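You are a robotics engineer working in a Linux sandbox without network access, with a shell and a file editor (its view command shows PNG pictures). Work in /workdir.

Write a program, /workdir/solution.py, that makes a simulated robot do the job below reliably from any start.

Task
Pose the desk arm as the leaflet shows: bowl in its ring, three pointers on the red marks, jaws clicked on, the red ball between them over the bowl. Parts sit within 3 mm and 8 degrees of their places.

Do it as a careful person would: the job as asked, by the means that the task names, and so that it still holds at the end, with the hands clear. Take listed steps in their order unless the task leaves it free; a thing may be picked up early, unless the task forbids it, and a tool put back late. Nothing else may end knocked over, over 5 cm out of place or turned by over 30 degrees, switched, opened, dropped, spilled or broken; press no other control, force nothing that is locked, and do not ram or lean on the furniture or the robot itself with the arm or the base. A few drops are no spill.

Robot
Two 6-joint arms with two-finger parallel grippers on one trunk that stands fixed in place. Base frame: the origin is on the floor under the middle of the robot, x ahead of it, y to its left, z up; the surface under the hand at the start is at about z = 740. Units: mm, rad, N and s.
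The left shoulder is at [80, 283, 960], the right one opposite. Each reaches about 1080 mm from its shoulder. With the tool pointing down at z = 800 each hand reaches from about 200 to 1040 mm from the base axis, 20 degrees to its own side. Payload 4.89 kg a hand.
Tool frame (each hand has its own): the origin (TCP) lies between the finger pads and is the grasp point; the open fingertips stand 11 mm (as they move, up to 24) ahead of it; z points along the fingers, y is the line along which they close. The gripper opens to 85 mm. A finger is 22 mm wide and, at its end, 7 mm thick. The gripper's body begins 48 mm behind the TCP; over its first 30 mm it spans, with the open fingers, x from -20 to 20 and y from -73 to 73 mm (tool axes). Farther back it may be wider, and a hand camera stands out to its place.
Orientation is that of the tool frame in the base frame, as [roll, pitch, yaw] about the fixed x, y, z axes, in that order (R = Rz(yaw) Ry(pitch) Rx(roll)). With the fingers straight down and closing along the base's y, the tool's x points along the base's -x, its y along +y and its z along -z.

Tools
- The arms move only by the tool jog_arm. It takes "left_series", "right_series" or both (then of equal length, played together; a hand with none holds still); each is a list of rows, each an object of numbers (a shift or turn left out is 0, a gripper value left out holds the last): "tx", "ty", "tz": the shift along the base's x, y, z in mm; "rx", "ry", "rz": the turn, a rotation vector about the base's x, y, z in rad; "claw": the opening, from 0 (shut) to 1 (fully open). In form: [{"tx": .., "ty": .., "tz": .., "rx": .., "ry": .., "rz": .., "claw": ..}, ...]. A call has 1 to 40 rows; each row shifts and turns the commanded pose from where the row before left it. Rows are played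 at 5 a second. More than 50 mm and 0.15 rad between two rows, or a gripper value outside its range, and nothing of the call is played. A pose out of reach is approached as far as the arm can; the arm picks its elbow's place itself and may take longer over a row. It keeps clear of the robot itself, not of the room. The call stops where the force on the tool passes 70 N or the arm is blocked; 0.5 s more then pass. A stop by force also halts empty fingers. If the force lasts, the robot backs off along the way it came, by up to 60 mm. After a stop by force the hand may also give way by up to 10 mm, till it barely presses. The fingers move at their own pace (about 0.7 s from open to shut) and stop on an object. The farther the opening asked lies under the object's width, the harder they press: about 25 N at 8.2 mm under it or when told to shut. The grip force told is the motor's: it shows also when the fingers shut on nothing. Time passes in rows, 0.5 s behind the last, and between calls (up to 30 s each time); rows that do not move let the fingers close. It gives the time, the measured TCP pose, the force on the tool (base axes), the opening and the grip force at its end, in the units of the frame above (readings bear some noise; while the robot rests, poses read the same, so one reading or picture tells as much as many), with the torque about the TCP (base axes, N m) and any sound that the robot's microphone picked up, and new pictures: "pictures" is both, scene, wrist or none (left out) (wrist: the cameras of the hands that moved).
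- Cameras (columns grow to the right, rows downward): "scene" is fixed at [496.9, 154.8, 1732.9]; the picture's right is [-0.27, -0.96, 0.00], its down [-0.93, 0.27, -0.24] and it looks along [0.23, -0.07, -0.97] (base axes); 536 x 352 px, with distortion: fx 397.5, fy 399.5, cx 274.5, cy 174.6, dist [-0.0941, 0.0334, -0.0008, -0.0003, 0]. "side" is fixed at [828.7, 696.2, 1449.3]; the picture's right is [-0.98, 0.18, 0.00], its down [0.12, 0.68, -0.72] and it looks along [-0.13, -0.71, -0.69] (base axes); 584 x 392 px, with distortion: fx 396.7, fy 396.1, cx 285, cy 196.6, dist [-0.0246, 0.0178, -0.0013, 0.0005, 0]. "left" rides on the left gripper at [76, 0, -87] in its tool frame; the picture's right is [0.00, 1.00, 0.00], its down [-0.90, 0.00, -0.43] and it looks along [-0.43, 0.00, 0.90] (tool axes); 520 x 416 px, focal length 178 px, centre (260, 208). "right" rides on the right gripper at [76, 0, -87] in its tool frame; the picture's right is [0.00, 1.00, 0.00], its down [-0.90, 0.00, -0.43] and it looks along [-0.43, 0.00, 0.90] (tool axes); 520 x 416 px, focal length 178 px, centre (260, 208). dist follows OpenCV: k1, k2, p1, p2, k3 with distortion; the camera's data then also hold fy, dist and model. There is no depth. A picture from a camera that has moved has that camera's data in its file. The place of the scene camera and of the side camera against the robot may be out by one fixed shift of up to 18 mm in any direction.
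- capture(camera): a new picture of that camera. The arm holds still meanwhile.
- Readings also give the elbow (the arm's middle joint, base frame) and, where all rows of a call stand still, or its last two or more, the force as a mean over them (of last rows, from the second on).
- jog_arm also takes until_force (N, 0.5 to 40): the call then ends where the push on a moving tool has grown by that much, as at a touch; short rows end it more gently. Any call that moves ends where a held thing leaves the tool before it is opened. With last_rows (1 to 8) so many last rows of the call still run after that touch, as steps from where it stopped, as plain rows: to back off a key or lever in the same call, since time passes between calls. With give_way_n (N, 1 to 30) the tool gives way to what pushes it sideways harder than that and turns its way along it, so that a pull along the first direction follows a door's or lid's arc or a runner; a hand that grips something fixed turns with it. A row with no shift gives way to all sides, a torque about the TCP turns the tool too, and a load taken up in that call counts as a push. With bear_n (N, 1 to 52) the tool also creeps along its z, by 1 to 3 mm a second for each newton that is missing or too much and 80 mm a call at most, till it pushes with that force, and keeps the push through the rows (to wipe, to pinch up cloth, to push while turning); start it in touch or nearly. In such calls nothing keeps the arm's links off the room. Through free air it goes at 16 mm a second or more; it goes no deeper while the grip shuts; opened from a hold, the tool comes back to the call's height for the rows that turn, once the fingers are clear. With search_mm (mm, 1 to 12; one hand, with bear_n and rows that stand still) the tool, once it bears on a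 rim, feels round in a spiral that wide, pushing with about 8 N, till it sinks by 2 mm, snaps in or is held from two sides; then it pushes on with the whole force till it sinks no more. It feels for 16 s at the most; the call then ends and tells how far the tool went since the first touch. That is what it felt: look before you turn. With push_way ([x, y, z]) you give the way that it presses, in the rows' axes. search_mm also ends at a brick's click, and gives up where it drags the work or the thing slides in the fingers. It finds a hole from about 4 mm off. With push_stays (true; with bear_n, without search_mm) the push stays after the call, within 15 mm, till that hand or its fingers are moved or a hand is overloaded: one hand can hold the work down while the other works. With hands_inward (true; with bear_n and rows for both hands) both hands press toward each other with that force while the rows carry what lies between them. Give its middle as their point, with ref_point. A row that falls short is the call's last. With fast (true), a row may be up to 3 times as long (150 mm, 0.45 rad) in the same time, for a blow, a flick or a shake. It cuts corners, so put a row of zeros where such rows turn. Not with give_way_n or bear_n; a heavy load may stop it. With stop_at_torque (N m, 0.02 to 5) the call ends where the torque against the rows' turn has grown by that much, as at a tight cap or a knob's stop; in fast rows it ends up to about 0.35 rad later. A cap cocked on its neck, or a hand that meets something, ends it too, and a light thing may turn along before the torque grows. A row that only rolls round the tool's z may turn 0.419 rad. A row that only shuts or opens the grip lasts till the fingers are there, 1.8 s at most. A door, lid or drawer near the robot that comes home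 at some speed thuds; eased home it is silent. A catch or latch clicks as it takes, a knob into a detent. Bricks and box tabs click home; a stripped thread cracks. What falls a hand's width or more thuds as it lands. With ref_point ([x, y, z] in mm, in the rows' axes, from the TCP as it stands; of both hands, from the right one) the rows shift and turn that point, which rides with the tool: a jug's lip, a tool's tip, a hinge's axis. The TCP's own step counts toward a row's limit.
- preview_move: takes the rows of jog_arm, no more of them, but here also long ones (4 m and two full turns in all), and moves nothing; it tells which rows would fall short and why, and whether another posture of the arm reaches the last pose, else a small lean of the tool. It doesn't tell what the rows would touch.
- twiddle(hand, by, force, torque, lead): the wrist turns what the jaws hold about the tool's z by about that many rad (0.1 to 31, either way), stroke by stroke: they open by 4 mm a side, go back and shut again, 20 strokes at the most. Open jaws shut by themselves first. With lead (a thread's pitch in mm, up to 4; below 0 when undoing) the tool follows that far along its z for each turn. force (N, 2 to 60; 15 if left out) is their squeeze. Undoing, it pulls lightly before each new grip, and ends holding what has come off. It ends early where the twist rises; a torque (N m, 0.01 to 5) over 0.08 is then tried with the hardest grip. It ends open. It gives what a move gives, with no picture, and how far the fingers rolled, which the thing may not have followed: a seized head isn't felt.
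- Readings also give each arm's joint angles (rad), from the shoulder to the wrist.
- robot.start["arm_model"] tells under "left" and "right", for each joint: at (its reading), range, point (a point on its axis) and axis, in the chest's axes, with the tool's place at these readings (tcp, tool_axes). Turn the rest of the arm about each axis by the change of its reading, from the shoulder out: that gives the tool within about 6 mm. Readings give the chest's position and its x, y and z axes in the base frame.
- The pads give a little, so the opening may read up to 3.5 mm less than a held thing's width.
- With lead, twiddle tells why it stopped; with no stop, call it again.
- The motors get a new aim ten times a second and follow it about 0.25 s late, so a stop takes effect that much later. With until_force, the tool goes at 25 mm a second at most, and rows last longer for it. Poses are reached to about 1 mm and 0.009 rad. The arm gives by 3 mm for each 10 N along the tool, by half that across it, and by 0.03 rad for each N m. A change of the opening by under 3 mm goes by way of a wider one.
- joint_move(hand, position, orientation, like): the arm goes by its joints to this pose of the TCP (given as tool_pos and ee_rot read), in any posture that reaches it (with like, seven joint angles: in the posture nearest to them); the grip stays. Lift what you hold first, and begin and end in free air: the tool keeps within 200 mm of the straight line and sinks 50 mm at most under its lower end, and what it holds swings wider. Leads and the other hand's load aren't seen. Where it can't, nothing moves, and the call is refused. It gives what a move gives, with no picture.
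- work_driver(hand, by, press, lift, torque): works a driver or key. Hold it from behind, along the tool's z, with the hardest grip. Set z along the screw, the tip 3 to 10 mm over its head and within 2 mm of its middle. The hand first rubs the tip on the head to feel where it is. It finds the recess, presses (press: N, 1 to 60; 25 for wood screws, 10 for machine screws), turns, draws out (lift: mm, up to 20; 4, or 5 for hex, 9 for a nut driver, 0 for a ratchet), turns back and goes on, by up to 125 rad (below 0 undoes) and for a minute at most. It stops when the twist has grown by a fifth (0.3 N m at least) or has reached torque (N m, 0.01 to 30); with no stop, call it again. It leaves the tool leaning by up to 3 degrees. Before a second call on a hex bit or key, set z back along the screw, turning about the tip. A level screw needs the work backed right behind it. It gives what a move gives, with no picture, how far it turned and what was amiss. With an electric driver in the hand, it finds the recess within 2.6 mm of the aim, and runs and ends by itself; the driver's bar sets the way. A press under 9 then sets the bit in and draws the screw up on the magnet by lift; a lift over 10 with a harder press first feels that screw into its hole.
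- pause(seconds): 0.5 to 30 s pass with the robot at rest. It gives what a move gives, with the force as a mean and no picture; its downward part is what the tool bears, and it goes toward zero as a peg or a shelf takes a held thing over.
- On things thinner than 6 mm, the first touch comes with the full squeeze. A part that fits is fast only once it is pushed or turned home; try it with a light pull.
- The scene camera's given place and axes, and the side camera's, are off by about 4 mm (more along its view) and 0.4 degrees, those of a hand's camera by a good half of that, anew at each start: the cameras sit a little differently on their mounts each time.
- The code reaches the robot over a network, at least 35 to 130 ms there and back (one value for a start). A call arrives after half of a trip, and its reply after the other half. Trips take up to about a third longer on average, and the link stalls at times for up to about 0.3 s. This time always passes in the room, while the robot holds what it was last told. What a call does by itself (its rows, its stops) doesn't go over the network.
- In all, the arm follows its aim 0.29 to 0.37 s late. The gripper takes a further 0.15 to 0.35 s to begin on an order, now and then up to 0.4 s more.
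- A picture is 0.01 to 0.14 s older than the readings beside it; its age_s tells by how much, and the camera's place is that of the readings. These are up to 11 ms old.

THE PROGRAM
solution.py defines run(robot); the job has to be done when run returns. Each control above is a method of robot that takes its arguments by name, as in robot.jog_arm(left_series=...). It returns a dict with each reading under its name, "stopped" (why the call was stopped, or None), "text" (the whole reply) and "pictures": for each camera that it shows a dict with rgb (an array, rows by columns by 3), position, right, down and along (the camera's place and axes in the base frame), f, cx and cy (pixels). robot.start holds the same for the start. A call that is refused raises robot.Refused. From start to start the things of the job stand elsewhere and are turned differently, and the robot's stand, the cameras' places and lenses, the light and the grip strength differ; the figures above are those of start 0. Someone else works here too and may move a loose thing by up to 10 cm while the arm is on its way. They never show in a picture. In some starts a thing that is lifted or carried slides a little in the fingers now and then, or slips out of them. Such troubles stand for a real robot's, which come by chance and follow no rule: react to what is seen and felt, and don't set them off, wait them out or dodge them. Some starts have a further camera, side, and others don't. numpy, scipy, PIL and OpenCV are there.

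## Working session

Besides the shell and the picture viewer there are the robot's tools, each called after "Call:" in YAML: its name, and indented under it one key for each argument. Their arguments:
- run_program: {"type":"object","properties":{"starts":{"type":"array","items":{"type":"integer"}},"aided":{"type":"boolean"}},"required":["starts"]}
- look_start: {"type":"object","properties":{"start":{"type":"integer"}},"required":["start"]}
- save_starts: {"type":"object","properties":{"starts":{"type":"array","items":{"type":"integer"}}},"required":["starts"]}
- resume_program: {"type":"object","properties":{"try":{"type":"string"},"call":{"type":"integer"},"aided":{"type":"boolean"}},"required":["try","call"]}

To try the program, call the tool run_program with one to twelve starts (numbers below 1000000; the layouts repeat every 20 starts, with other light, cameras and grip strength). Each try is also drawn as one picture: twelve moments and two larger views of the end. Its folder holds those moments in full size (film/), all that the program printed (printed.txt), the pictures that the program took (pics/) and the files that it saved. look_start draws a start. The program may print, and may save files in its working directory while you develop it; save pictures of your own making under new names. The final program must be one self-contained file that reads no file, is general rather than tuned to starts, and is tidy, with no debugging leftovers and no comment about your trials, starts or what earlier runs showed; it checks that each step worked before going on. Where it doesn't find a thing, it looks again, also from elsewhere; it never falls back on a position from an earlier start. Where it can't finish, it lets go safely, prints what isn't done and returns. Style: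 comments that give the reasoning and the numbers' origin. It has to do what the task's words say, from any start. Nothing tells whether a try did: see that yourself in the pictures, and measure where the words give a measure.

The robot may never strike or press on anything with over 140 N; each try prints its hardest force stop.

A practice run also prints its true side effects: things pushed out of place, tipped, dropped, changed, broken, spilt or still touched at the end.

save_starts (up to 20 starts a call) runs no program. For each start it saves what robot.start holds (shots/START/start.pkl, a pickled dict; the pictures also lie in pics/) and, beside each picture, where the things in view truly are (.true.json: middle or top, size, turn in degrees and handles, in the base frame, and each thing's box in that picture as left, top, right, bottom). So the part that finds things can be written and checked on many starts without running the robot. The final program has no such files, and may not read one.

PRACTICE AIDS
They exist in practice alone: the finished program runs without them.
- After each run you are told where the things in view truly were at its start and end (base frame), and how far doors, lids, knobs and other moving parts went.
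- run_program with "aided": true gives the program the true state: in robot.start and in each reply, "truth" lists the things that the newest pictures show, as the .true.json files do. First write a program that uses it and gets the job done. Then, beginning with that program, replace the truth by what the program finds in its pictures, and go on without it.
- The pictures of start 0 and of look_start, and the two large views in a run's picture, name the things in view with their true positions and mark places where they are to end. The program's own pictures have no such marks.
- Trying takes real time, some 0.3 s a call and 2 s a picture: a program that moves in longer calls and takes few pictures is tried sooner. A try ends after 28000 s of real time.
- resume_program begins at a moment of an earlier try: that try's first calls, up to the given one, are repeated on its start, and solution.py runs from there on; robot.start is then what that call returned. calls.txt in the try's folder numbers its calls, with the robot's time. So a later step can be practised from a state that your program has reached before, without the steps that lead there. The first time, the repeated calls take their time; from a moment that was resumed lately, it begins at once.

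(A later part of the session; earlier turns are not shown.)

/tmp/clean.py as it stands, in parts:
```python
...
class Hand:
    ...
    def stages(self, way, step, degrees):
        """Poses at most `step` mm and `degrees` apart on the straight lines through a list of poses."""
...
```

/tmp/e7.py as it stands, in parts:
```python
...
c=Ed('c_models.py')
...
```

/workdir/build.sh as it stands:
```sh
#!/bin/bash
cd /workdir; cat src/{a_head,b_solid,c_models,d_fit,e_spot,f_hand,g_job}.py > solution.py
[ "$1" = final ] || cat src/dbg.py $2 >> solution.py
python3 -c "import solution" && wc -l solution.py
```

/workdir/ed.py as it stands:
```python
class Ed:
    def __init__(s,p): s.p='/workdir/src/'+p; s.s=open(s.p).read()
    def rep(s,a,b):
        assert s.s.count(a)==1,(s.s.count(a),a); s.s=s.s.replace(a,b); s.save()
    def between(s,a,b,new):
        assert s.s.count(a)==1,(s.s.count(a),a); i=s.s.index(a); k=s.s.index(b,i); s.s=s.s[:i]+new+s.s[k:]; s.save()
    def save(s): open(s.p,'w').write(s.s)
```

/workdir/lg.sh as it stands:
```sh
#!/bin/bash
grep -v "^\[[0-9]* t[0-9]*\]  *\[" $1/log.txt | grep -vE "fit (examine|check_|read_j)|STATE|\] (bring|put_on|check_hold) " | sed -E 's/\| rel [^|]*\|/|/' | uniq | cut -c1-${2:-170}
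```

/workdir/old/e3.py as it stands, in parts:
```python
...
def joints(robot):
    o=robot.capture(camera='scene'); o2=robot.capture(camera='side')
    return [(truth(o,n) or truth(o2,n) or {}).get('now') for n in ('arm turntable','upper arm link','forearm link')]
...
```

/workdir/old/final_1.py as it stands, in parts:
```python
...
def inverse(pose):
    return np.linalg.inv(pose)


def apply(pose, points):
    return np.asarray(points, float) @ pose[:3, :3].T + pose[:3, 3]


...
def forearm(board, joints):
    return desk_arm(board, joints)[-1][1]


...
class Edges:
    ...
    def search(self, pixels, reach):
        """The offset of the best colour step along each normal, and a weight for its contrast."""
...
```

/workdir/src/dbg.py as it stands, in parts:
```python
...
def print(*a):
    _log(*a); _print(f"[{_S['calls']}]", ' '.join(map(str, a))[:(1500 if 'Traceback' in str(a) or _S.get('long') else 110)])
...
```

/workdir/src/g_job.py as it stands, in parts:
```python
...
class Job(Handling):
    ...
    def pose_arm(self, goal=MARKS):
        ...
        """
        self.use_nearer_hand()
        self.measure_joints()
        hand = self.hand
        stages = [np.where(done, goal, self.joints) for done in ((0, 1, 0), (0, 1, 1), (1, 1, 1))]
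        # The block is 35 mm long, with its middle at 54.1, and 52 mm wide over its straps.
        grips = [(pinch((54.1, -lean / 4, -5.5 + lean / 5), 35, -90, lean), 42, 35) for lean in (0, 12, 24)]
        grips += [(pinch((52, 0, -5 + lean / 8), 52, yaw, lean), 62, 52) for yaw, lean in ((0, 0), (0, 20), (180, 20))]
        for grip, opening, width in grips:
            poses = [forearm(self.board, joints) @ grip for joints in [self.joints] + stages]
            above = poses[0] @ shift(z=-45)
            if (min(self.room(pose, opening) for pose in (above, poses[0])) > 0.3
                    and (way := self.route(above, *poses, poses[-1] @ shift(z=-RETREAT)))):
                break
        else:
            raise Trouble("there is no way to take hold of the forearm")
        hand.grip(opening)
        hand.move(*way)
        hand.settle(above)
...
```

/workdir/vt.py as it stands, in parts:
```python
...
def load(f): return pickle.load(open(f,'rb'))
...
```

Call:
run_program:
  starts: [1017,1012]
  aided: true

```text
start 1017: the program ran to its end; ended at 742 s after 464 calls; force stops 0; side effects: none; picture: runs/046_start1017/film.png
truly, at the start (base frame, mm): target bowl middle [833.0, -326.0, 778.0], turned -110.0 degrees; red trial ball middle [915.0, 205.0, 758.0], turned 90.0 degrees; orange jaw middle [773.0, 174.0, 748.0], turned 100.0 degrees; white jaw middle [831.0, 186.0, 748.0], turned 109.0 degrees; arm turntable middle [814.0, -155.0, 794.0], turned to -30.0 degrees (shut -60.0, open 75.0); green bus lead middle [803.0, 500.0, 743.0]; upper arm link middle [851.0, -91.0, 810.0], turned to -0.0 degrees (shut -5.0, open 100.0); green trial ball middle [915.0, 255.0, 758.0], turned 90.0 degrees; green bus plug middle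 [904.0, 474.0, 747.0], turned -90.0 degrees; green bus plug middle [904.0, 526.0, 747.0], turned -90.0 degrees; yellow trial ball middle [915.0, 155.0, 758.0], turned 90.0 degrees; white bus lead middle [803.0, 630.0, 743.0]; forearm link middle [892.0, -21.0, 809.0], turned to 0.0 degrees (shut -20.0, open 90.0)
truly, at the end (base frame, mm): target bowl middle [764.0, 38.0, 786.0], turned -110.0 degrees; red trial ball middle [764.0, 37.0, 888.0], turned 105.0 degrees; orange jaw middle [752.0, 15.0, 880.0], turned 135.0 degrees; white jaw middle [786.0, 23.0, 880.0], turned 135.0 degrees
truly, parts that move: arm turntable turns from -60 (shut) to 75 (open) degrees: -30 at the start, -30.2 to 15.3 on the way, 14.8 at the end; upper arm link turns from -5 (shut) to 100 (open) degrees: -0 at the start, -0.1 to 46.4 on the way, 44.8 at the end; forearm link turns from -20 (shut) to 90 (open) degrees: 0 at the start, -1.2 to 46.1 on the way, 45.4 at the end
[124] Trouble: the right hand ended 7 mm from its aim: out of reach
[128] Trouble: the right hand ended 91 mm from its aim: out of reach
[132] Trouble: the right hand ended 63 mm from its aim: out of reach
[464] real 573 cpu 107 pics 98

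start 1012: the program ran to its end; ended at 630 s after 412 calls; force stops 0; side effects: none; picture: runs/046_start1012/film.png
truly, at the start (base frame, mm): target bowl middle [694.0, -457.0, 778.0], turned 85.0 degrees; red trial ball middle [865.0, 155.0, 758.0], turned 90.0 degrees; orange jaw middle [587.0, 41.0, 748.0], turned 107.0 degrees; white jaw middle [794.0, 131.0, 748.0], turned 124.0 degrees; green bus lead middle [753.0, 450.0, 743.0]; green trial ball middle [865.0, 205.0, 758.0], turned 90.0 degrees; green bus plug middle [854.0, 424.0, 747.0], turned -90.0 degrees; arm turntable middle [764.0, -205.0, 794.0], turned to -30.0 degrees (shut -60.0, open 75.0); green bus plug middle [854.0, 476.0, 747.0], turned -90.0 degrees; upper arm link middle [801.0, -141.0, 810.0], turned to -0.0 degrees (shut -5.0, open 100.0); yellow trial ball middle [865.0, 105.0, 758.0], turned 90.0 degrees; white bus lead middle [753.0, 580.0, 743.0]; white bus plug middle [854.0, 554.0, 747.0], turned -90.0 degrees; forearm link middle [842.0, -71.0, 809.0], turned to 0.0 degrees (shut -20.0, open 90.0); white bus plug middle [854.0, 606.0, 747.0], turned -90.0 degrees
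truly, at the end (base frame, mm): target bowl middle [714.0, -12.0, 786.0], turned 87.0 degrees; red trial ball middle [713.0, -13.0, 889.0], turned 106.0 degrees; orange jaw middle [701.0, -35.0, 882.0], turned 135.0 degrees; white jaw middle [735.0, -27.0, 882.0], turned 135.0 degrees
truly, parts that move: arm turntable turns from -60 (shut) to 75 (open) degrees: -30 at the start, -30.5 to 15.9 on the way, 15.1 at the end; upper arm link turns from -5 (shut) to 100 (open) degrees: -0 at the start, -0 to 45.6 on the way, 44.9 at the end; forearm link turns from -20 (shut) to 90 (open) degrees: 0 at the start, -2.2 to 45.4 on the way, 45 at the end
[412] real 459 cpu 64 pics 90
```

```bash
cd /workdir; grep -v "^\[[0-9]* t[0-9]*\]  *\[" runs/046_start1017/log.txt | awk -F'[][ ]' '$2>=92 && $2<=200' | cut -c1-230 | grep -v "STATE" | awk '{k=$1; if (/fit read_joints/) {c[k]++; if (c[k]>1) next} print}'; sed -n 100,135p runs/046_start1017/calls.txt | cut -c1-200 | tr '\n' ';'
```

```text
[96 t154]   fit read_joints [20, 21] [-29.89   0.36   0.52] 0.88 [-30.0, -0.0, 0.0]
[96 t154] arm_posed False 
[109 t176]   fit read_joints [22] [-29.98  14.49  -1.12] 0.92 [-30.0, 14.5, -1.0]
[111 t179]   fit read_joints [23] [-30.    29.88  -0.94] 0.92 [-30.0, 29.8, -1.2]
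[113 t182]   fit read_joints [24] [-29.96  44.59  -1.02] 0.92 [-30.0, 44.6, -1.2]
[113 t182] lead  right [-29.96  44.59  -1.02] F [ -0.8  -3.  -17.6] M [ 0.35 -0.17 -0.01]
[115 t186]   fit read_joints [25] [-30.14  44.54  12.12] 0.92 [-30.2, 44.6, 12.1]
[117 t190]   fit read_joints [26] [-30.02  44.52  25.58] 0.91 [-30.2, 44.5, 25.5]
[119 t193]   fit read_joints [27] [-30.06  41.98  33.4 ] 0.94 [-30.0, 41.9, 33.2]
[121 t208]   fit read_joints [28] [-29.37  41.08  34.68] 0.89 [-29.4, 41.1, 34.5]
[123 t221]   fit read_joints [29] [-27.58  41.8   35.68] 0.90 [-27.5, 41.6, 35.3]
[124 t233]     jog_arm None ['right hand out of reach, approached as far as the arm can: row 1 (row 1: joint 3 at its end (1 is at the shoulder); short by 3.0 mm and 0.035 rad)']
[124 t233] Trouble: the right hand ended 7 mm from its aim: out of reach
[126 t237]     jog_arm None ['right hand out of reach, approached as far as the arm can: row 2 (row 2: joint 3 at its end (1 is at the shoulder); short by 10.0 mm and 0.0 rad)']
[128 t238]     jog_arm None ['right hand out of reach, approached as far as the arm can: row 1 (row 1: joint 3 at its end (1 is at the shoulder); short by 19.0 mm and 0.0 rad)']
[128 t238] Trouble: the right hand ended 91 mm from its aim: out of reach
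[130 t242]     jog_arm None ['right hand out of reach, approached as far as the arm can: row 2 (row 2: joint 3 at its end (1 is at the shoulder); short by 9.0 mm and 0.0 rad)']
[132 t243]     jog_arm None ['right hand out of reach, approached as far as the arm can: row 2 (row 2: joint 3 at its end (1 is at the shoulder); short by 21.0 mm and 0.0 rad)']
[132 t243] Trouble: the right hand ended 63 mm from its aim: out of reach
[141 t252]   fit read_joints [30, 31] [-27.17  45.2   36.46] 0.88 [-27.2, 45.1, 36.4]
[141 t252] arm_posed False 
[154 t275] lead  right [-27.17  45.2   36.46] F [-0.1 -0.7  0.3] M [-0.38  0.29 -0.05]
[156 t278]   fit read_joints [32] [-27.21  44.09  42.65] 0.90 [-27.2, 43.9, 42.4]
[156 t278] lead  right [-27.21  44.09  42.65] F [3.2 3.7 2.4] M [ 0.35 -0.09 -0.07]
[158 t281]   fit read_joints [33] [-11.22  44.01  42.96] 0.92 [-11.4, 43.8, 42.8]
[160 t284]   fit read_joints [34] [ 4.8  43.7  42.91] 0.93 [4.7, 43.7, 43.2]
[162 t287]   fit read_joints [35] [15.42 43.98 43.8 ] 0.93 [15.3, 43.8, 43.4]
[164 t289]   fit read_joints [36] [14.95 43.92 43.51] 0.93 [14.9, 43.9, 43.6]
[166 t291]   fit read_joints [37] [15.05 44.41 43.99] 0.93 [14.9, 44.2, 43.7]
[168 t293]   fit read_joints [38] [15.17 44.68 44.2 ] 0.92 [15.1, 44.5, 43.9]
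[170 t295]   fit read_joints [39] [15.21 44.9  44.37] 0.93 [15.0, 44.7, 44.0]
[172 t297]   fit read_joints [40] [14.95 44.87 44.47] 0.94 [14.9, 44.8, 44.5]
[174 t299]   fit read_joints [41] [14.77 45.06 44.7 ] 0.94 [14.7, 45.0, 44.6]
[174 t299] lead  right [14.77 45.06 44.7 ] F [-3.9 14.3  0.3] M [0.49 0.41 0.08]
[176 t304] pose_arm  
[182 t312]   fit read_joints [42, 43] [14.63 46.43 44.86] 0.89 [14.6, 46.4, 44.7]
[182 t312] arm_posed False 
[197 t337] lead  right [14.63 46.43 44.86] F [ 1.2 -2.8  0.6] M [-0.09  0.26 -0.05]
[197 t337] lead  right [14.63 46.43 44.86] F [ 1.2 -2.8  0.6] M [-0.09  0.26 -0.05]
[199 t338]   fit read_joints [44] [15.15 45.13 44.85] 0.93 [15.0, 45.0, 44.8]
[199 t338] lead  right [15.15 45.13 44.85] F [ 0.6 -1.9  0.4] M [ 0.15 -0.1  -0.07]
100 161.0 s jog_arm;101 162.3 s jog_arm;102 163.7 s jog_arm;103 166.8 s jog_arm;104 168.1 s jog_arm;105 169.5 s jog_arm;106 170.8 s jog_arm;107 172.5 s jog_arm;108 175.5 s jog_arm;109 175.5 s capture;110 179.1 s jog_arm;111 179.1 s capture;112 182.4 s jog_arm;113 182.5 s capture;114 186.0 s jog_arm;115 186.1 s capture;116 189.6 s jog_arm;117 189.7 s capture;118 193.2 s jog_arm;119 193.2 s capture;120 207.8 s jog_arm;121 207.8 s capture;122 221.3 s jog_arm;123 221.3 s capture;124 233.3 s jog_arm;125 235.9 s jog_arm;126 237.0 s jog_arm;127 237.2 s preview_move;128 238.2 s jog_arm;129 240.7 s jog_arm;130 242.0 s jog_arm;131 242.2 s preview_move;132 243.3 s jog_arm;133 243.5 s preview_move;134 246.3 s jog_arm;135 246.4 s capture;
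```

```bash
cd /workdir; cat > t37.py <<'E'
import pickle,glob,re,sys,numpy as np
import importlib.util
sp=importlib.util.spec_from_file_location('s','/workdir/old/final_1.py'); s=importlib.util.module_from_spec(sp); sp.loader.exec_module(s)
np.set_printoptions(precision=1,suppress=True,linewidth=200)
from scipy.spatial.transform import Rotation as Ro
def show(d,verbose):
    L=open(d+'/log.txt').read().splitlines()
    idx=[int(m.group(1)) for l in L if (m:=re.search(r'fit read_joints \[(\d+)\]',l))]
    idx=sorted(set(idx)); out=[]
    for n in idx:
        v=pickle.load(open(f'{d}/v{n:03d}.pkl','rb'))
        if v['state']['held']: continue
        T=np.eye(4); T[:3,:3]=v['R']; T[:3,3]=v['p']
        j=np.array([v['truth'][k]['now'] for k in ('arm turntable','upper arm link','forearm link')])
        H=s.inverse(s.forearm(v['board'],j))@T
        z=H[:3,2]; sg=1 if v['side']=='left' else -1
        r=np.linalg.norm(s.apply(T,(0,0,-242))-(60,420*sg,960))
        out.append((r,np.degrees(np.arcsin(-z[0])),np.degrees(np.arcsin(-z[1]))))
        if verbose: print(n,v['side'],j,H[:3,3],np.array(out[-1]))
    o=np.array(out); k=o[:,0].argmax()
    print(d,v['board'][:2,3],'max reach',o[k],'pitch range',o[:12,1].min().round(),o[:12,1].max().round())
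if len(sys.argv)==2: show(sys.argv[1],1)
else:
    for d in sys.argv[1:]: show(d,0)
E
python3 t37.py runs/046_start1017 | head -22; python3 t37.py runs/04[0236]_*
```

```text
22 right [-30.   14.5  -1. ] [53.2  1.9 20.2] [842.4  -0.2  12.1]
23 right [-30.   29.8  -1.2] [53.2  2.  20.3] [781.3  -0.   12.1]
24 right [-30.   44.6  -1.2] [53.6  1.8 20.9] [725.6   1.   11.7]
25 right [-30.2  44.6  12.1] [54.   1.9 20.7] [779.2   2.9  11.6]
26 right [-30.2  44.5  25.5] [54.7  2.  20.6] [837.7   4.9  11.6]
27 right [-30.   41.9  33.2] [56.3  1.8 22.2] [897.7  10.3  11.7]
28 right [-29.4  41.1  34.5] [58.4  1.8 23.3] [924.7  15.8  11.9]
29 right [-27.5  41.6  35.3] [58.7  2.8 23.8] [925.2  17.6  12.5]
32 right [-27.2  43.9  42.4] [53.4  0.2 18.2] [910.8   0.8   0.1]
33 right [-11.4  43.8  42.8] [53.3  0.7 18.2] [887.7   0.8   0.3]
34 right [ 4.7 43.7 43.2] [53.6  0.9 18.2] [859.1   0.9   0.3]
35 right [15.3 43.8 43.4] [53.6  1.  18.1] [837.8   1.1   0.2]
36 right [14.9 43.9 43.6] [53.6  1.3 18.1] [838.8   1.1   0.1]
37 right [14.9 44.2 43.7] [53.8  0.9 18.2] [839.8   1.5  -0. ]
38 right [15.1 44.5 43.9] [53.8  0.8 18.3] [839.2   1.8   0.1]
39 right [15.  44.7 44. ] [54.   1.1 18.2] [839.5   2.5   0.2]
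40 right [14.9 44.8 44.5] [54.   1.1 18.5] [839.7   2.7   0.3]
41 right [14.7 45.  44.6] [54.1  0.8 18.4] [840.8   2.8   0.2]
44 right [15.  45.  44.8] [53.1 -0.4 18. ] [839.6  -0.1  -0.1]
71 right [15.  44.1 45.8] [51.1  0.4 17.1] [837.9  -1.7   0. ]
72 right [14.6 45.4 45.7] [50.9  0.4 17.3] [836.9  -2.3   0. ]
73 right [14.9 45.4 45.6] [50.5  0.3 18.1] [835.9  -2.7   0.1]
runs/040_start116 [714.5 -54.3] max reach [831.6   0.2  -0.2] pitch range -1.0 3.0
runs/040_start201 [ 814.1 -155.1] max reach [915.1   6.6  11. ] pitch range 0.0 7.0
runs/040_start203 [ 765.2 -105. ] max reach [903.9   0.8  -0.5] pitch range -0.0 2.0
runs/040_start205 [665.2 -55. ] max reach [797.2   0.2  -0.1] pitch range -0.0 4.0
runs/040_start207 [665.8  -5. ] max reach [764.5  -0.3  -0.3] pitch range -0.0 2.0
runs/040_start208 [815.  -55.4] max reach [864.6   2.3  11.7] pitch range 0.0 3.0
runs/040_start209 [714.6  -5.5] max reach [805.5   2.    0.1] pitch range -0.0 3.0
runs/040_start211 [ 814.2 -204.5] max reach [889.6   7.7  11.2] pitch range -0.0 9.0
runs/040_start215 [765.2 -55.2] max reach [872.1   0.4  -0.1] pitch range 0.0 3.0
runs/040_start218 [ 715.7 -154.4] max reach [838.3   3.1  -0.4] pitch range -1.0 3.0
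runs/040_start222 [815.  -54.9] max reach [866.6   3.9  11.1] pitch range -0.0 5.0
runs/040_start226 [ 714.1 -205.8] max reach [821.9   4.2  -0.3] pitch range -2.0 4.0
runs/042_start300 [765.4 -55. ] max reach [871.9   0.2  -0.2] pitch range -1.0 3.0
runs/042_start301 [ 815.1 -154.6] max reach [919.9   9.1  11.2] pitch range 0.0 10.0
runs/042_start302 [814.8 -55.1] max reach [865.    2.6  11.6] pitch range -0.0 3.0
runs/042_start303 [ 765.2 -105. ] max reach [902.6   0.5  -0. ] pitch range -0.0 3.0
runs/042_start304 [ 715.5 -154.6] max reach [848.6   6.2  -0.3] pitch range 0.0 7.0
runs/042_start305 [665.2 -54.7] max reach [796.2   0.3  -0. ] pitch range -0.0 3.0
runs/042_start306 [ 714.5 -204.3] max reach [815.6   2.7   0. ] pitch range 0.0 3.0
runs/042_start307 [665.2  -4.9] max reach [764.3   0.4  -0.4] pitch range -0.0 5.0
runs/042_start308 [813.8 -55. ] max reach [862.7   1.9  12. ] pitch range -0.0 2.0
runs/042_start309 [714.8  -5.5] max reach [807.4   2.2  -0.2] pitch range -0.0 3.0
runs/042_start310 [ 714.8 -105.6] max reach [865.4   0.5   0. ] pitch range -1.0 5.0
runs/042_start311 [ 815.4 -204.3] max reach [889.7   7.3  11.8] pitch range 0.0 8.0
runs/043_start312 [ 765.  -204.9] max reach [871.1   6.9  -0.4] pitch range 0.0 8.0
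runs/043_start313 [ 715.6 -104.9] max reach [867.4  -0.   -0.1] pitch range -0.0 2.0
runs/043_start314 [ 615.6 -154.6] max reach [754.8   2.6  -0.5] pitch range 0.0 3.0
runs/043_start315 [765.  -54.8] max reach [871.7   2.2  -0.2] pitch range -0.0 3.0
runs/043_start316 [715.5 -55. ] max reach [833.1   0.5  -0.3] pitch range -0.0 2.0
runs/043_start317 [ 815.9 -155. ] max reach [912.    7.6  11.4] pitch range -0.0 9.0
runs/043_start318 [ 715.7 -154.7] max reach [867.6   9.9  -0.3] pitch range 0.0 10.0
runs/043_start319 [ 814.8 -105.2] max reach [889.    0.5  11.8] pitch range -0.0 11.0
runs/043_start332 [ 765.2 -205.8] max reach [870.3   5.1  -0.2] pitch range 0.0 5.0
runs/043_start334 [ 614.  -154.8] max reach [747.7   2.6  -0.3] pitch range -1.0 3.0
runs/043_start336 [715.4 -54. ] max reach [831.5   0.5   0.1] pitch range 0.0 8.0
runs/043_start339 [ 815.2 -104.2] max reach [889.6   0.5  11.5] pitch range -1.0 3.0
runs/046_start1012 [ 764.5 -205.9] max reach [872.5   6.5  -0.5] pitch range -0.0 7.0
runs/046_start1017 [ 815.1 -154.2] max reach [925.2  17.6  12.5] pitch range -0.0 18.0
```

```bash
cd /workdir; cat > t38.py <<'E'
import glob,re,sys,numpy as np
np.set_printoptions(precision=1,suppress=True,linewidth=200)
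num=lambda s:np.array(s.replace(',',' ').split(),float)
rows=[]
for d in sys.argv[1:]:
    L=open(d+'/log.txt').read().splitlines(); tr=None; pend=None; first=True; n=0
    for l in L:
        if m:=re.search(r'fit read_joints \[([\d, ]*)\] \[[^\]]*\] [\d.]+ \[([^\]]*)\]',l):
            t=num(m.group(2))
            if pend is not None and ',' in m.group(1):
                rows.append(np.r_[pend,t-pend[1:4],t-(15,45,45)]); pend=None
            tr=t
        if m:=re.search(r'lead +(\w+) \[[^\]]*\] F \[([^\]]*)\] M \[([^\]]*)\]',l): last=np.r_[tr,num(m.group(2)),num(m.group(3))]
        if re.search(r'\] pose_arm',l): pend=np.r_[n,last]; n+=1
R=np.array(rows); print(len(R))
for name,sel in (('first',R[:,0]==0),('later',R[:,0]>0)):
    r=R[sel]; print(name,len(r),'before',np.round((r[:,1:4]-(15,45,45)).mean(0),2).tolist(),np.round(r[:,1:4].std(0),2).tolist(),'spring',np.round(r[:,10:13].mean(0),2).tolist(),np.round(r[:,10:13].std(0),2).tolist(),'F',r[:,4:7].mean(0),r[:,4:7].std(0))
    A=np.c_[r[:,4:10],np.ones(len(r))]; c=np.linalg.lstsq(A,r[:,10:13],rcond=None)[0]
    print(np.round(c.T,2).tolist(),'resid',np.round((r[:,10:13]-A@c).std(0),2).tolist())
E
python3 t38.py runs/04[0236]_*
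```

```text
110
first 38 before [0.19, 0.07, -0.08] [0.24, 0.31, 0.57] spring [0.03, 0.33, -0.17] [0.19, 0.45, 0.99] F [-0.3  4.5 -4.9] [2.6 7.4 3.8]
[[0.04, 0.02, 0.01, -0.12, -0.29, -0.6, 0.18], [-0.03, 0.03, 0.02, -0.05, 0.04, -0.77, 0.38], [0.12, 0.1, -0.1, -0.15, 1.18, 0.15, -1.25]] resid [0.15, 0.29, 0.61]
later 72 before [0.03, 0.02, 0.16] [0.21, 0.22, 0.38] spring [-0.02, 0.01, 0.0] [0.09, 0.09, 0.06] F [-0.5  0.7 -1.1] [1.7 3.2 2.3]
[[0.02, 0.01, 0.0, -0.05, -0.05, -0.25, -0.02], [-0.0, 0.02, -0.01, 0.01, 0.01, -0.04, -0.01], [0.0, -0.0, 0.01, 0.2, 0.04, 0.02, 0.0]] resid [0.09, 0.07, 0.04]
```

```bash
cd /workdir; python3 - <<'E'
from ed import Ed
g=Ed('g_job.py')
g.rep('''        for grip, opening, width in grips:
            poses = [forearm(self.board, joints) @ grip for joints in [self.joints] + stages]
''','''        # The pads give, so the hand needs the reach to bend a quarter farther than the forearm does.
        overbent = stages[1] + (0, 0, (goal[2] - self.joints[2]) / 4)
        for grip, opening, width in grips:
            poses = [forearm(self.board, joints) @ grip for joints in (self.joints, stages[0], overbent, goal)]
''')
E
diff old/src_014/g_job.py src/g_job.py; ./build.sh
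```

```text
547a548,549
>         # The pads give, so the hand needs the reach to bend a quarter farther than the forearm does.
>         overbent = stages[1] + (0, 0, (goal[2] - self.joints[2]) / 4)
549c551
<             poses = [forearm(self.board, joints) @ grip for joints in [self.joints] + stages]
---
>             poses = [forearm(self.board, joints) @ grip for joints in (self.joints, stages[0], overbent, goal)]
1473 solution.py
```

Call:
run_program:
  starts: [1017,301,317,311,341,357,351,352]
  aided: true

```text
start 1017: the program ran to its end; ended at 857 s after 514 calls; force stops 0; side effects: none; picture: runs/047_start1017/film.png
truly, at the start (base frame, mm): target bowl middle [833.0, -326.0, 778.0], turned -110.0 degrees; red trial ball middle [915.0, 205.0, 758.0], turned 90.0 degrees; orange jaw middle [773.0, 174.0, 748.0], turned 100.0 degrees; white jaw middle [831.0, 186.0, 748.0], turned 109.0 degrees; arm turntable middle [814.0, -155.0, 794.0], turned to -30.0 degrees (shut -60.0, open 75.0); green bus lead middle [803.0, 500.0, 743.0]; upper arm link middle [851.0, -91.0, 810.0], turned to -0.0 degrees (shut -5.0, open 100.0); green trial ball middle [915.0, 255.0, 758.0], turned 90.0 degrees; green bus plug middle [904.0, 474.0, 747.0], turned -90.0 degrees; green bus plug middle [904.0, 526.0, 747.0], turned -90.0 degrees; yellow trial ball middle [915.0, 155.0, 758.0], turned 90.0 degrees; white bus lead middle [803.0, 630.0, 743.0]; forearm link middle [892.0, -21.0, 809.0], turned to 0.0 degrees (shut -20.0, open 90.0)
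truly, at the end (base frame, mm): target bowl middle [765.0, 38.0, 786.0], turned -109.0 degrees; red trial ball middle [764.0, 37.0, 888.0], turned 104.0 degrees; orange jaw middle [752.0, 15.0, 880.0], turned 135.0 degrees; white jaw middle [785.0, 23.0, 880.0], turned 135.0 degrees
truly, parts that move: arm turntable turns from -60 (shut) to 75 (open) degrees: -30 at the start, -30.2 to 22.1 on the way, 15 at the end; upper arm link turns from -5 (shut) to 100 (open) degrees: -0 at the start, -0.1 to 46.7 on the way, 44.7 at the end; forearm link turns from -20 (shut) to 90 (open) degrees: 0 at the start, -0.6 to 46 on the way, 45.2 at the end
[156] Trouble: the right hand ended 2 mm from its aim: stopped in row 11 (right hand): the force on the tool changed
[514] real 765 cpu 149 pics 104

start 301: the program ran to its end; ended at 798 s after 478 calls; force stops 0; side effects: none; picture: runs/047_start301/film.png
truly, at the start (base frame, mm): target bowl middle [812.0, -354.0, 778.0], turned 159.0 degrees; red trial ball middle [915.0, 205.0, 758.0], turned 90.0 degrees; orange jaw middle [722.0, 201.0, 748.0], turned 109.0 degrees; white jaw middle [846.0, 198.0, 748.0], turned 137.0 degrees; arm turntable middle [814.0, -155.0, 794.0], turned to -30.0 degrees (shut -60.0, open 75.0); upper arm link middle [851.0, -91.0, 810.0], turned to -0.0 degrees (shut -5.0, open 100.0); forearm link middle [892.0, -21.0, 809.0], turned to 0.0 degrees (shut -20.0, open 90.0); green bus lead middle [803.0, 500.0, 743.0]; green trial ball middle [915.0, 255.0, 758.0], turned 90.0 degrees; yellow trial ball middle [915.0, 155.0, 758.0], turned 90.0 degrees
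truly, at the end (base frame, mm): target bowl middle [763.0, 37.0, 786.0], turned 160.0 degrees; red trial ball middle [763.0, 37.0, 889.0], turned 105.0 degrees; orange jaw middle [751.0, 14.0, 881.0], turned 135.0 degrees; white jaw middle [785.0, 23.0, 881.0], turned 135.0 degrees
truly, parts that move: arm turntable turns from -60 (shut) to 75 (open) degrees: -30 at the start, -30.5 to 15.6 on the way, 15.2 at the end; upper arm link turns from -5 (shut) to 100 (open) degrees: -0 at the start, -0.1 to 46.4 on the way, 44.9 at the end; forearm link turns from -20 (shut) to 90 (open) degrees: 0 at the start, -2.5 to 45.6 on the way, 45.2 at the end
[58] Trouble: the bowl is no longer where it was seen
[478] real 738 cpu 138 pics 101

start 317: the program ran to its end; ended at 1037 s after 549 calls; force stops 0; side effects: none; picture: runs/047_start317/film.png
truly, at the start (base frame, mm): target bowl middle [833.0, -326.0, 778.0], turned -110.0 degrees; red trial ball middle [915.0, 205.0, 758.0], turned 90.0 degrees; orange jaw middle [773.0, 174.0, 748.0], turned 100.0 degrees; white jaw middle [831.0, 186.0, 748.0], turned 109.0 degrees; arm turntable middle [814.0, -155.0, 794.0], turned to -30.0 degrees (shut -60.0, open 75.0); upper arm link middle [851.0, -91.0, 810.0], turned to -0.0 degrees (shut -5.0, open 100.0); forearm link middle [892.0, -21.0, 809.0], turned to 0.0 degrees (shut -20.0, open 90.0); green trial ball middle [915.0, 255.0, 758.0], turned 90.0 degrees; yellow trial ball middle [915.0, 155.0, 758.0], turned 90.0 degrees; green bus lead middle [803.0, 500.0, 743.0]
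truly, at the end (base frame, mm): target bowl middle [763.0, 40.0, 786.0], turned -114.0 degrees; red trial ball middle [915.0, 205.0, 758.0], turned 90.0 degrees; orange jaw middle [726.0, 201.0, 750.0], turned -91.0 degrees; white jaw middle [831.0, 186.0, 748.0], turned 109.0 degrees
truly, parts that move: arm turntable turns from -60 (shut) to 75 (open) degrees: -30 at the start, -30.3 to 27.1 on the way, -30.1 at the end; upper arm link turns from -5 (shut) to 100 (open) degrees: -0 at the start, -0.1 to 61.9 on the way, 45.1 at the end; forearm link turns from -20 (shut) to 90 (open) degrees: 0 at the start, -20 to 46 on the way, 45.1 at the end
[140] Trouble: the desk arm was not made out
[150] Trouble: the right hand ended 21 mm from its aim: out of reach
[158] Trouble: the right hand ended 45 mm from its aim: stopped in row 2 (right hand): the force on the tool changed
[165] Trouble: the desk arm was not made out
[285] Trouble: the orange jaw has swung so far that the hand could not draw back from it
[322] Trouble: the orange jaw has swung so far that the hand could not draw back from it
[407] Trouble: there is no room to take hold of the orange jaw
[421] Trouble: there is no room to take hold of the orange jaw
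[435] Trouble: there is no room to take hold of the orange jaw
[449] Trouble: there is no room to take hold of the orange jaw
[463] Trouble: there is no room to take hold of the orange jaw
[477] Trouble: there is no room to take hold of the orange jaw
[491] Trouble: there is no room to take hold of the orange jaw
[505] Trouble: there is no room to take hold of the orange jaw
[547] Not done: click the orange jaw on
[547] Not done: click the white jaw on
[547] Not done: check the pointers with the jaws on
[547] Not done: lay the red ball between the jaws
[547] Not done: check the bowl
[547] Not done: check the pointers with the ball on
[547] Not done: check the ball
[547] Not done: check the pointers a last time
[549] real 875 cpu 202 pics 126

start 311: the program ran to its end; ended at 709 s after 482 calls; force stops 0; side effects: none; picture: runs/047_start311/film.png
truly, at the start (base frame, mm): target bowl middle [820.0, -425.0, 778.0], turned -81.0 degrees; red trial ball middle [915.0, 155.0, 758.0], turned 90.0 degrees; orange jaw middle [652.0, 40.0, 748.0], turned 115.0 degrees; white jaw middle [765.0, 137.0, 748.0], turned 110.0 degrees; arm turntable middle [814.0, -204.0, 794.0], turned to -30.0 degrees (shut -60.0, open 75.0); green trial ball middle [915.0, 205.0, 758.0], turned 90.0 degrees; yellow trial ball middle [915.0, 105.0, 758.0], turned 90.0 degrees; upper arm link middle [851.0, -141.0, 810.0], turned to -0.0 degrees (shut -5.0, open 100.0); forearm link middle [892.0, -71.0, 809.0], turned to 0.0 degrees (shut -20.0, open 90.0); green bus lead middle [803.0, 451.0, 743.0]; green bus plug middle [904.0, 424.0, 747.0], turned -90.0 degrees; leaflet middle [1081.0, 78.0, 873.0], turned -90.0 degrees
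truly, at the end (base frame, mm): target bowl middle [764.0, -12.0, 786.0], turned -80.0 degrees; red trial ball middle [763.0, -13.0, 888.0], turned 106.0 degrees; orange jaw middle [751.0, -35.0, 881.0], turned 135.0 degrees; white jaw middle [785.0, -27.0, 881.0], turned 135.0 degrees
truly, parts that move: arm turntable turns from -60 (shut) to 75 (open) degrees: -30 at the start, -30.1 to 15.5 on the way, 15.1 at the end; upper arm link turns from -5 (shut) to 100 (open) degrees: -0 at the start, -0 to 45.6 on the way, 44.8 at the end; forearm link turns from -20 (shut) to 90 (open) degrees: 0 at the start, -1.8 to 45.6 on the way, 45.3 at the end
[59] Trouble: the bowl is no longer where it was seen
[482] real 567 cpu 68 pics 94

start 341: the program ran to its end; ended at 824 s after 492 calls; force stops 0; side effects: none; picture: runs/047_start341/film.png
truly, at the start (base frame, mm): target bowl middle [812.0, -354.0, 778.0], turned 159.0 degrees; red trial ball middle [915.0, 205.0, 758.0], turned 90.0 degrees; orange jaw middle [722.0, 201.0, 748.0], turned 109.0 degrees; white jaw middle [846.0, 198.0, 748.0], turned 137.0 degrees; green bus lead middle [803.0, 500.0, 743.0]; arm turntable middle [814.0, -155.0, 794.0], turned to -30.0 degrees (shut -60.0, open 75.0); green trial ball middle [915.0, 255.0, 758.0], turned 90.0 degrees; upper arm link middle [851.0, -91.0, 810.0], turned to -0.0 degrees (shut -5.0, open 100.0); yellow trial ball middle [915.0, 155.0, 758.0], turned 90.0 degrees
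truly, at the end (base frame, mm): target bowl middle [764.0, 38.0, 786.0], turned 159.0 degrees; red trial ball middle [764.0, 37.0, 889.0], turned 106.0 degrees; orange jaw middle [752.0, 14.0, 881.0], turned 135.0 degrees; white jaw middle [786.0, 23.0, 881.0], turned 135.0 degrees
truly, parts that move: arm turntable turns from -60 (shut) to 75 (open) degrees: -30 at the start, -30.3 to 15.4 on the way, 14.8 at the end; upper arm link turns from -5 (shut) to 100 (open) degrees: -0 at the start, -0.1 to 46.2 on the way, 45.2 at the end; forearm link turns from -20 (shut) to 90 (open) degrees: 0 at the start, -1.1 to 46 on the way, 45.7 at the end
[122] Trouble: the desk arm was not made out
[160] Trouble: the right hand ended 9 mm from its aim: out of reach
[164] Trouble: the right hand ended 66 mm from its aim: out of reach
[492] real 732 cpu 133 pics 99

start 357: the program ran to its end; ended at 743 s after 411 calls; force stops 0; side effects: none; picture: runs/047_start357/film.png
truly, at the start (base frame, mm): target bowl middle [833.0, -326.0, 778.0], turned -110.0 degrees; red trial ball middle [915.0, 205.0, 758.0], turned 90.0 degrees; orange jaw middle [773.0, 174.0, 748.0], turned 100.0 degrees; white jaw middle [831.0, 186.0, 748.0], turned 109.0 degrees; arm turntable middle [814.0, -155.0, 794.0], turned to -30.0 degrees (shut -60.0, open 75.0); upper arm link middle [851.0, -91.0, 810.0], turned to -0.0 degrees (shut -5.0, open 100.0); green bus lead middle [803.0, 500.0, 743.0]; forearm link middle [892.0, -21.0, 809.0], turned to 0.0 degrees (shut -20.0, open 90.0); green trial ball middle [915.0, 255.0, 758.0], turned 90.0 degrees; green bus plug middle [904.0, 474.0, 747.0], turned -90.0 degrees; green bus plug middle [904.0, 526.0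, 747.0], turned -90.0 degrees
truly, at the end (base frame, mm): target bowl middle [764.0, 38.0, 786.0], turned -109.0 degrees; red trial ball middle [763.0, 37.0, 888.0], turned 108.0 degrees; orange jaw middle [751.0, 15.0, 881.0], turned 135.0 degrees; white jaw middle [785.0, 23.0, 881.0], turned 135.0 degrees
truly, parts that move: arm turntable turns from -60 (shut) to 75 (open) degrees: -30 at the start, -30.2 to 15.3 on the way, 15.2 at the end; upper arm link turns from -5 (shut) to 100 (open) degrees: -0 at the start, -0.1 to 45.2 on the way, 44.6 at the end; forearm link turns from -20 (shut) to 90 (open) degrees: 0 at the start, -1.7 to 44.9 on the way, 44.8 at the end
[125] Trouble: the right hand ended 13 mm from its aim: out of reach
[129] Trouble: the right hand ended 73 mm from its aim: out of reach
[411] real 696 cpu 140 pics 85

start 351: the program ran to its end; ended at 694 s after 470 calls; force stops 0; side effects: none; picture: runs/047_start351/film.png
truly, at the start (base frame, mm): target bowl middle [819.0, -425.0, 778.0], turned -81.0 degrees; red trial ball middle [915.0, 155.0, 758.0], turned 90.0 degrees; orange jaw middle [652.0, 40.0, 748.0], turned 115.0 degrees; white jaw middle [765.0, 137.0, 748.0], turned 110.0 degrees; arm turntable middle [814.0, -205.0, 794.0], turned to -30.0 degrees (shut -60.0, open 75.0); upper arm link middle [851.0, -141.0, 810.0], turned to -0.0 degrees (shut -5.0, open 100.0)
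truly, at the end (base frame, mm): target bowl middle [764.0, -13.0, 786.0], turned -80.0 degrees; red trial ball middle [765.0, -12.0, 888.0], turned 104.0 degrees; orange jaw middle [752.0, -35.0, 880.0], turned 135.0 degrees; white jaw middle [786.0, -27.0, 880.0], turned 135.0 degrees
truly, parts that move: arm turntable turns from -60 (shut) to 75 (open) degrees: -30 at the start, -30 to 15.5 on the way, 14.7 at the end; upper arm link turns from -5 (shut) to 100 (open) degrees: -0 at the start, -0.1 to 46 on the way, 44.8 at the end; forearm link turns from -20 (shut) to 90 (open) degrees: 0 at the start, -1.8 to 45.6 on the way, 45.4 at the end
[470] real 586 cpu 66 pics 91

start 352: the program ran to its end; ended at 730 s after 462 calls; force stops 0; side effects: none; picture: runs/047_start352/film.png
truly, at the start (base frame, mm): target bowl middle [694.0, -457.0, 778.0], turned 85.0 degrees; red trial ball middle [865.0, 155.0, 758.0], turned 90.0 degrees; orange jaw middle [587.0, 41.0, 748.0], turned 107.0 degrees; white jaw middle [794.0, 131.0, 748.0], turned 124.0 degrees; arm turntable middle [764.0, -205.0, 794.0], turned to -30.0 degrees (shut -60.0, open 75.0); upper arm link middle [801.0, -141.0, 810.0], turned to -0.0 degrees (shut -5.0, open 100.0); green trial ball middle [865.0, 205.0, 758.0], turned 90.0 degrees; yellow trial ball middle [865.0, 105.0, 758.0], turned 90.0 degrees; green bus lead middle [753.0, 450.0, 743.0]; green bus plug middle [854.0, 424.0, 747.0], turned -90.0 degrees; forearm link middle [842.0, -71.0, 809.0], turned to 0.0 degrees (shut -20.0, open 90.0); green bus plug middle [854.0, 476.0, 747.0], turned -90.0 degrees
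truly, at the end (base frame, mm): target bowl middle [714.0, -12.0, 786.0], turned 89.0 degrees; red trial ball middle [714.0, -12.0, 888.0], turned 108.0 degrees; orange jaw middle [702.0, -35.0, 880.0], turned 135.0 degrees; white jaw middle [736.0, -27.0, 880.0], turned 135.0 degrees
truly, parts that move: arm turntable turns from -60 (shut) to 75 (open) degrees: -30 at the start, -30.4 to 15.3 on the way, 14.8 at the end; upper arm link turns from -5 (shut) to 100 (open) degrees: -0 at the start, -0.1 to 45.3 on the way, 44.4 at the end; forearm link turns from -20 (shut) to 90 (open) degrees: 0 at the start, -2.5 to 45.7 on the way, 44.8 at the end
[462] real 575 cpu 70 pics 97
```

```bash
cd /workdir; python3 t37.py runs/047_*; python3 t37.py runs/047_start357 | head -16; ./lg.sh runs/047_start317 190 | sed -n 8,70p
```

```text
runs/047_start1017 [ 814.9 -154.2] max reach [845.2   6.4   0.2] pitch range -21.0 2.0
runs/047_start301 [ 815.2 -154.5] max reach [841.4   5.2  -0.7] pitch range -20.0 -3.0
runs/047_start311 [ 815.3 -204.2] max reach [889.3   7.4  11.7] pitch range 0.0 8.0
runs/047_start317 [ 815.8 -155.1] max reach [888.6   5.5   0.1] pitch range -20.0 1.0
runs/047_start341 [ 815.1 -155.6] max reach [917.5  33.    0.1] pitch range -20.0 33.0
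runs/047_start351 [ 816.3 -204.5] max reach [887.2   7.   11.6] pitch range 0.0 9.0
runs/047_start352 [ 764.1 -203.9] max reach [870.9   5.8  -0.9] pitch range 0.0 7.0
runs/047_start357 [ 815.5 -154.7] max reach [924.1  23.4   0. ] pitch range -20.0 23.0
22 right [-30.1  14.3  -1.5] [44.7  0.2 17.5] [801.7 -20.1  -0. ]
23 right [-29.5  29.8  -1.7] [44.8  0.5 18. ] [752.9 -19.3   0.1]
24 right [-29.9  44.6  -1.7] [45.3  0.7 18.5] [711.9 -17.2   0.1]
25 right [-30.2  43.4   4.4] [48.5  0.5 19.3] [751.3  -8.6   0.2]
26 right [-30.1  40.1   7.4] [51.8  0.4 19.3] [801.9   0.4   0.2]
27 right [-29.9  37.    8.7] [55.1  0.1 19.6] [851.3   9.4   0.2]
28 right [-29.4  36.5  12.4] [56.7  0.3 17.5] [897.   17.5  -0.3]
29 right [-28.6  36.6  14.8] [57.3  0.3 15.6] [924.1  23.4   0. ]
32 right [-24.6  43.8  14.2] [53.4  2.2 20.2] [776.   -0.2  12. ]
33 right [-24.6  43.7  28.2] [53.3  2.1 20.5] [826.9   0.3  11.6]
34 right [-24.4  43.7  41.3] [53.9  2.1 20.5] [876.6   1.6  11.4]
35 right [-24.2  43.8  43.1] [54.2  2.  20.4] [882.4   1.8  11.5]
36 right [-7.9 44.2 43.6] [54.2  2.2 20.4] [847.5   2.   11.4]
37 right [ 8.5 44.4 44.2] [54.5  2.2 20.4] [808.5   2.1  11.6]
38 right [15.3 44.8 44.5] [54.6  2.1 20.5] [792.1   2.3  11.7]
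65 right [14.7 44.6 44.8] [52.3  0.7 15.5] [838.3   0.3   0.2]
[62 t105] pick bowl  [  0.43 -43.03  84.1 ] rpy [180.  -15.3 -89.5] op 4.5
[75 t126] lower  [0.05 0.55 0.49] F [0.2 1.4 2.2]
[77 t130] move_bowl  
[83 t140] examine bowl True [765.02  38.44 748.19] rpy [ 0.   0.4 -0.5] | true [765.0, 38.0, 786.0] -111.0 0
[83 t140] bowl_placed True 
[92 t151] arm_posed False 
[116 t186] lead  right [-30.11  44.76  -1.88] F [ -4.5  -1.1 -15.1] M [ 0.03 -0.14 -0.54]
[120 t204] lead  right [-29.47  44.27  46.17] F [ 4.5  2.2 -0.4] M [-0.15  0.3   0.32]
[132 t220] lead  right [14.78 45.   44.88] F [-5.2  0.1  2.9] M [ 0.32 -0.39 -0.51]
[134 t225] pose_arm  
[140 t236] Trouble: the desk arm was not made out
[146 t271] arm_posed False 
[150 t303] Trouble: the right hand ended 21 mm from its aim: out of reach
[152 t306]     jog_arm stopped in row 5 (right hand): the held thing left the tool; the commanded pose is now the measured one []
[152 t306] arm_posed False 
[158 t314]     jog_arm stopped in row 2 (right hand): the force on the tool changed by as much as was asked; the commanded pose now lies on the row's line, as far along as the tool got []
[158 t314] Trouble: the right hand ended 45 mm from its aim: stopped in row 2 (right hand): the force on the tool changed by as much as was asked; the commanded pose now lies on the row's li
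[165 t321] Trouble: the desk arm was not made out
[172 t347] arm_posed False 
[187 t391] lead  right [ -4.19  43.42 -17.3 ] F [-0.5 -1.7 -0.9] M [0.07 0.05 0.14]
[199 t410] lead  right [-4.4  44.57 43.74] F [ 0.6 13.4  0.1] M [ 1.05 -0.1   0.13]
[203 t416] lead  right [15.07 45.32 45.2 ] F [-1.2 12.5  0.4] M [0.92 0.11 0.14]
[205 t421] pose_arm  
[211 t430] arm_posed False 
[226 t455] lead  right [15.26 47.09 45.67] F [-0.1 -0.3 -0.6] M [ 0.38 -0.19  0.01]
[240 t468] lead  right [14.9  44.73 44.78] F [ 0.3 -2.5  0.8] M [-0.48 -0.4   0.01]
[242 t474] pose_arm  
[248 t483] arm_posed True 
[268 t519] examine orange jaw True [763.25 152.3  739.56] rpy [-0.9  0.1 70.1] | true [773.0, 174.0, 748.0] 100.0 0
[268 t519] seated orange jaw False 
[280 t541] pick orange jaw  [-2.67  0.44 27.96] rpy [-180.     0.3    0.1] op 18.2
[285 t549] Trouble: the orange jaw has swung so far that the hand could not draw back from it
[286 t566]     jog_arm stopped in row 29 (left hand): the force on the tool changed by as much as was asked; the commanded pose now lies on the row's line, as far along as the tool got []
[305 t590] examine orange jaw True [761.87 152.67 739.35] rpy [-0.7 -0.1 70.3] | true [771.0, 175.0, 748.0] 100.0 0
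[305 t590] seated orange jaw False 
[317 t612] pick orange jaw  [-1.81  0.03 27.44] rpy [-179.8   -0.2    0.2] op 18.0
[322 t620] Trouble: the orange jaw has swung so far that the hand could not draw back from it
[323 t622]     jog_arm None ['left hand out of reach, approached as far as the arm can: row 1 (row 1: joint 3 at its end (1 is at the shoulder); short by 11.0 mm and 0.0 rad)']
[325 t624]     jog_arm None ['left hand out of reach, approached as far as the arm can: row 1 (row 1: joint 3 at its end (1 is at the shoulder); short by 5.0 mm and 0.0 rad)']
[348 t671] examine orange jaw True [765.42  62.48 761.36] rpy [ 93.2  -0.6 -91.7] | true [758.0, 40.0, 762.0] -101.0 105
[348 t671] seated orange jaw False 
[348 t671] pick orange jaw  NONE
[348 t671] set_aside orange jaw False 
[372 t716] lead  right [15.04 45.03 45.03] F [ 0.1 -0.1  0.7] M [-0.14  0.13  0.  ]
[378 t726] lead  right [-30.05  45.04  45.11] F [-1.1  0.7 -4.6] M [-0.06 -0.42  0.08]
[380 t730] pose_arm  
[401 t756] examine orange jaw True [766.51  62.42 764.2 ] rpy [103.4  -1.5 -92.6] | true [758.0, 40.0, 762.0] -101.0 105
[401 t756] seated orange jaw False 
[407 t768] examine bowl True [763.63  40.43 747.47] rpy [-0.1  0.2 -0.5] | true [764.0, 41.0, 786.0] -113.0 0
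[407 t768] pick orange jaw  NONE
[407 t768] set_aside orange jaw False 
[407 t768] Trouble: there is no room to take hold of the orange jaw
[415 t784] examine orange jaw True [766.67  62.38 764.58] rpy [103.8  -1.1 -92.6] | true [758.0, 40.0, 762.0] -101.0 105
[415 t784] seated orange jaw False 
[421 t795] examine bowl True [763.57  40.68 747.66] rpy [ 0.1  0.3 -0.5] | true [764.0, 41.0, 786.0] -113.0 0
[421 t795] pick orange jaw  NONE
[421 t795] set_aside orange jaw False 
[421 t795] Trouble: there is no room to take hold of the orange jaw
[429 t812] examine orange jaw True [766.5   62.52 765.04] rpy [103.7  -0.9 -92.5] | true [758.0, 40.0, 762.0] -101.0 105
[429 t812] seated orange jaw False 
[435 t823] examine bowl True [763.64  40.46 747.58] rpy [-0.1  0.3 -0.5] | true [764.0, 41.0, 786.0] -113.0 0
[435 t823] pick orange jaw  NONE
[435 t823] set_aside orange jaw False 
```

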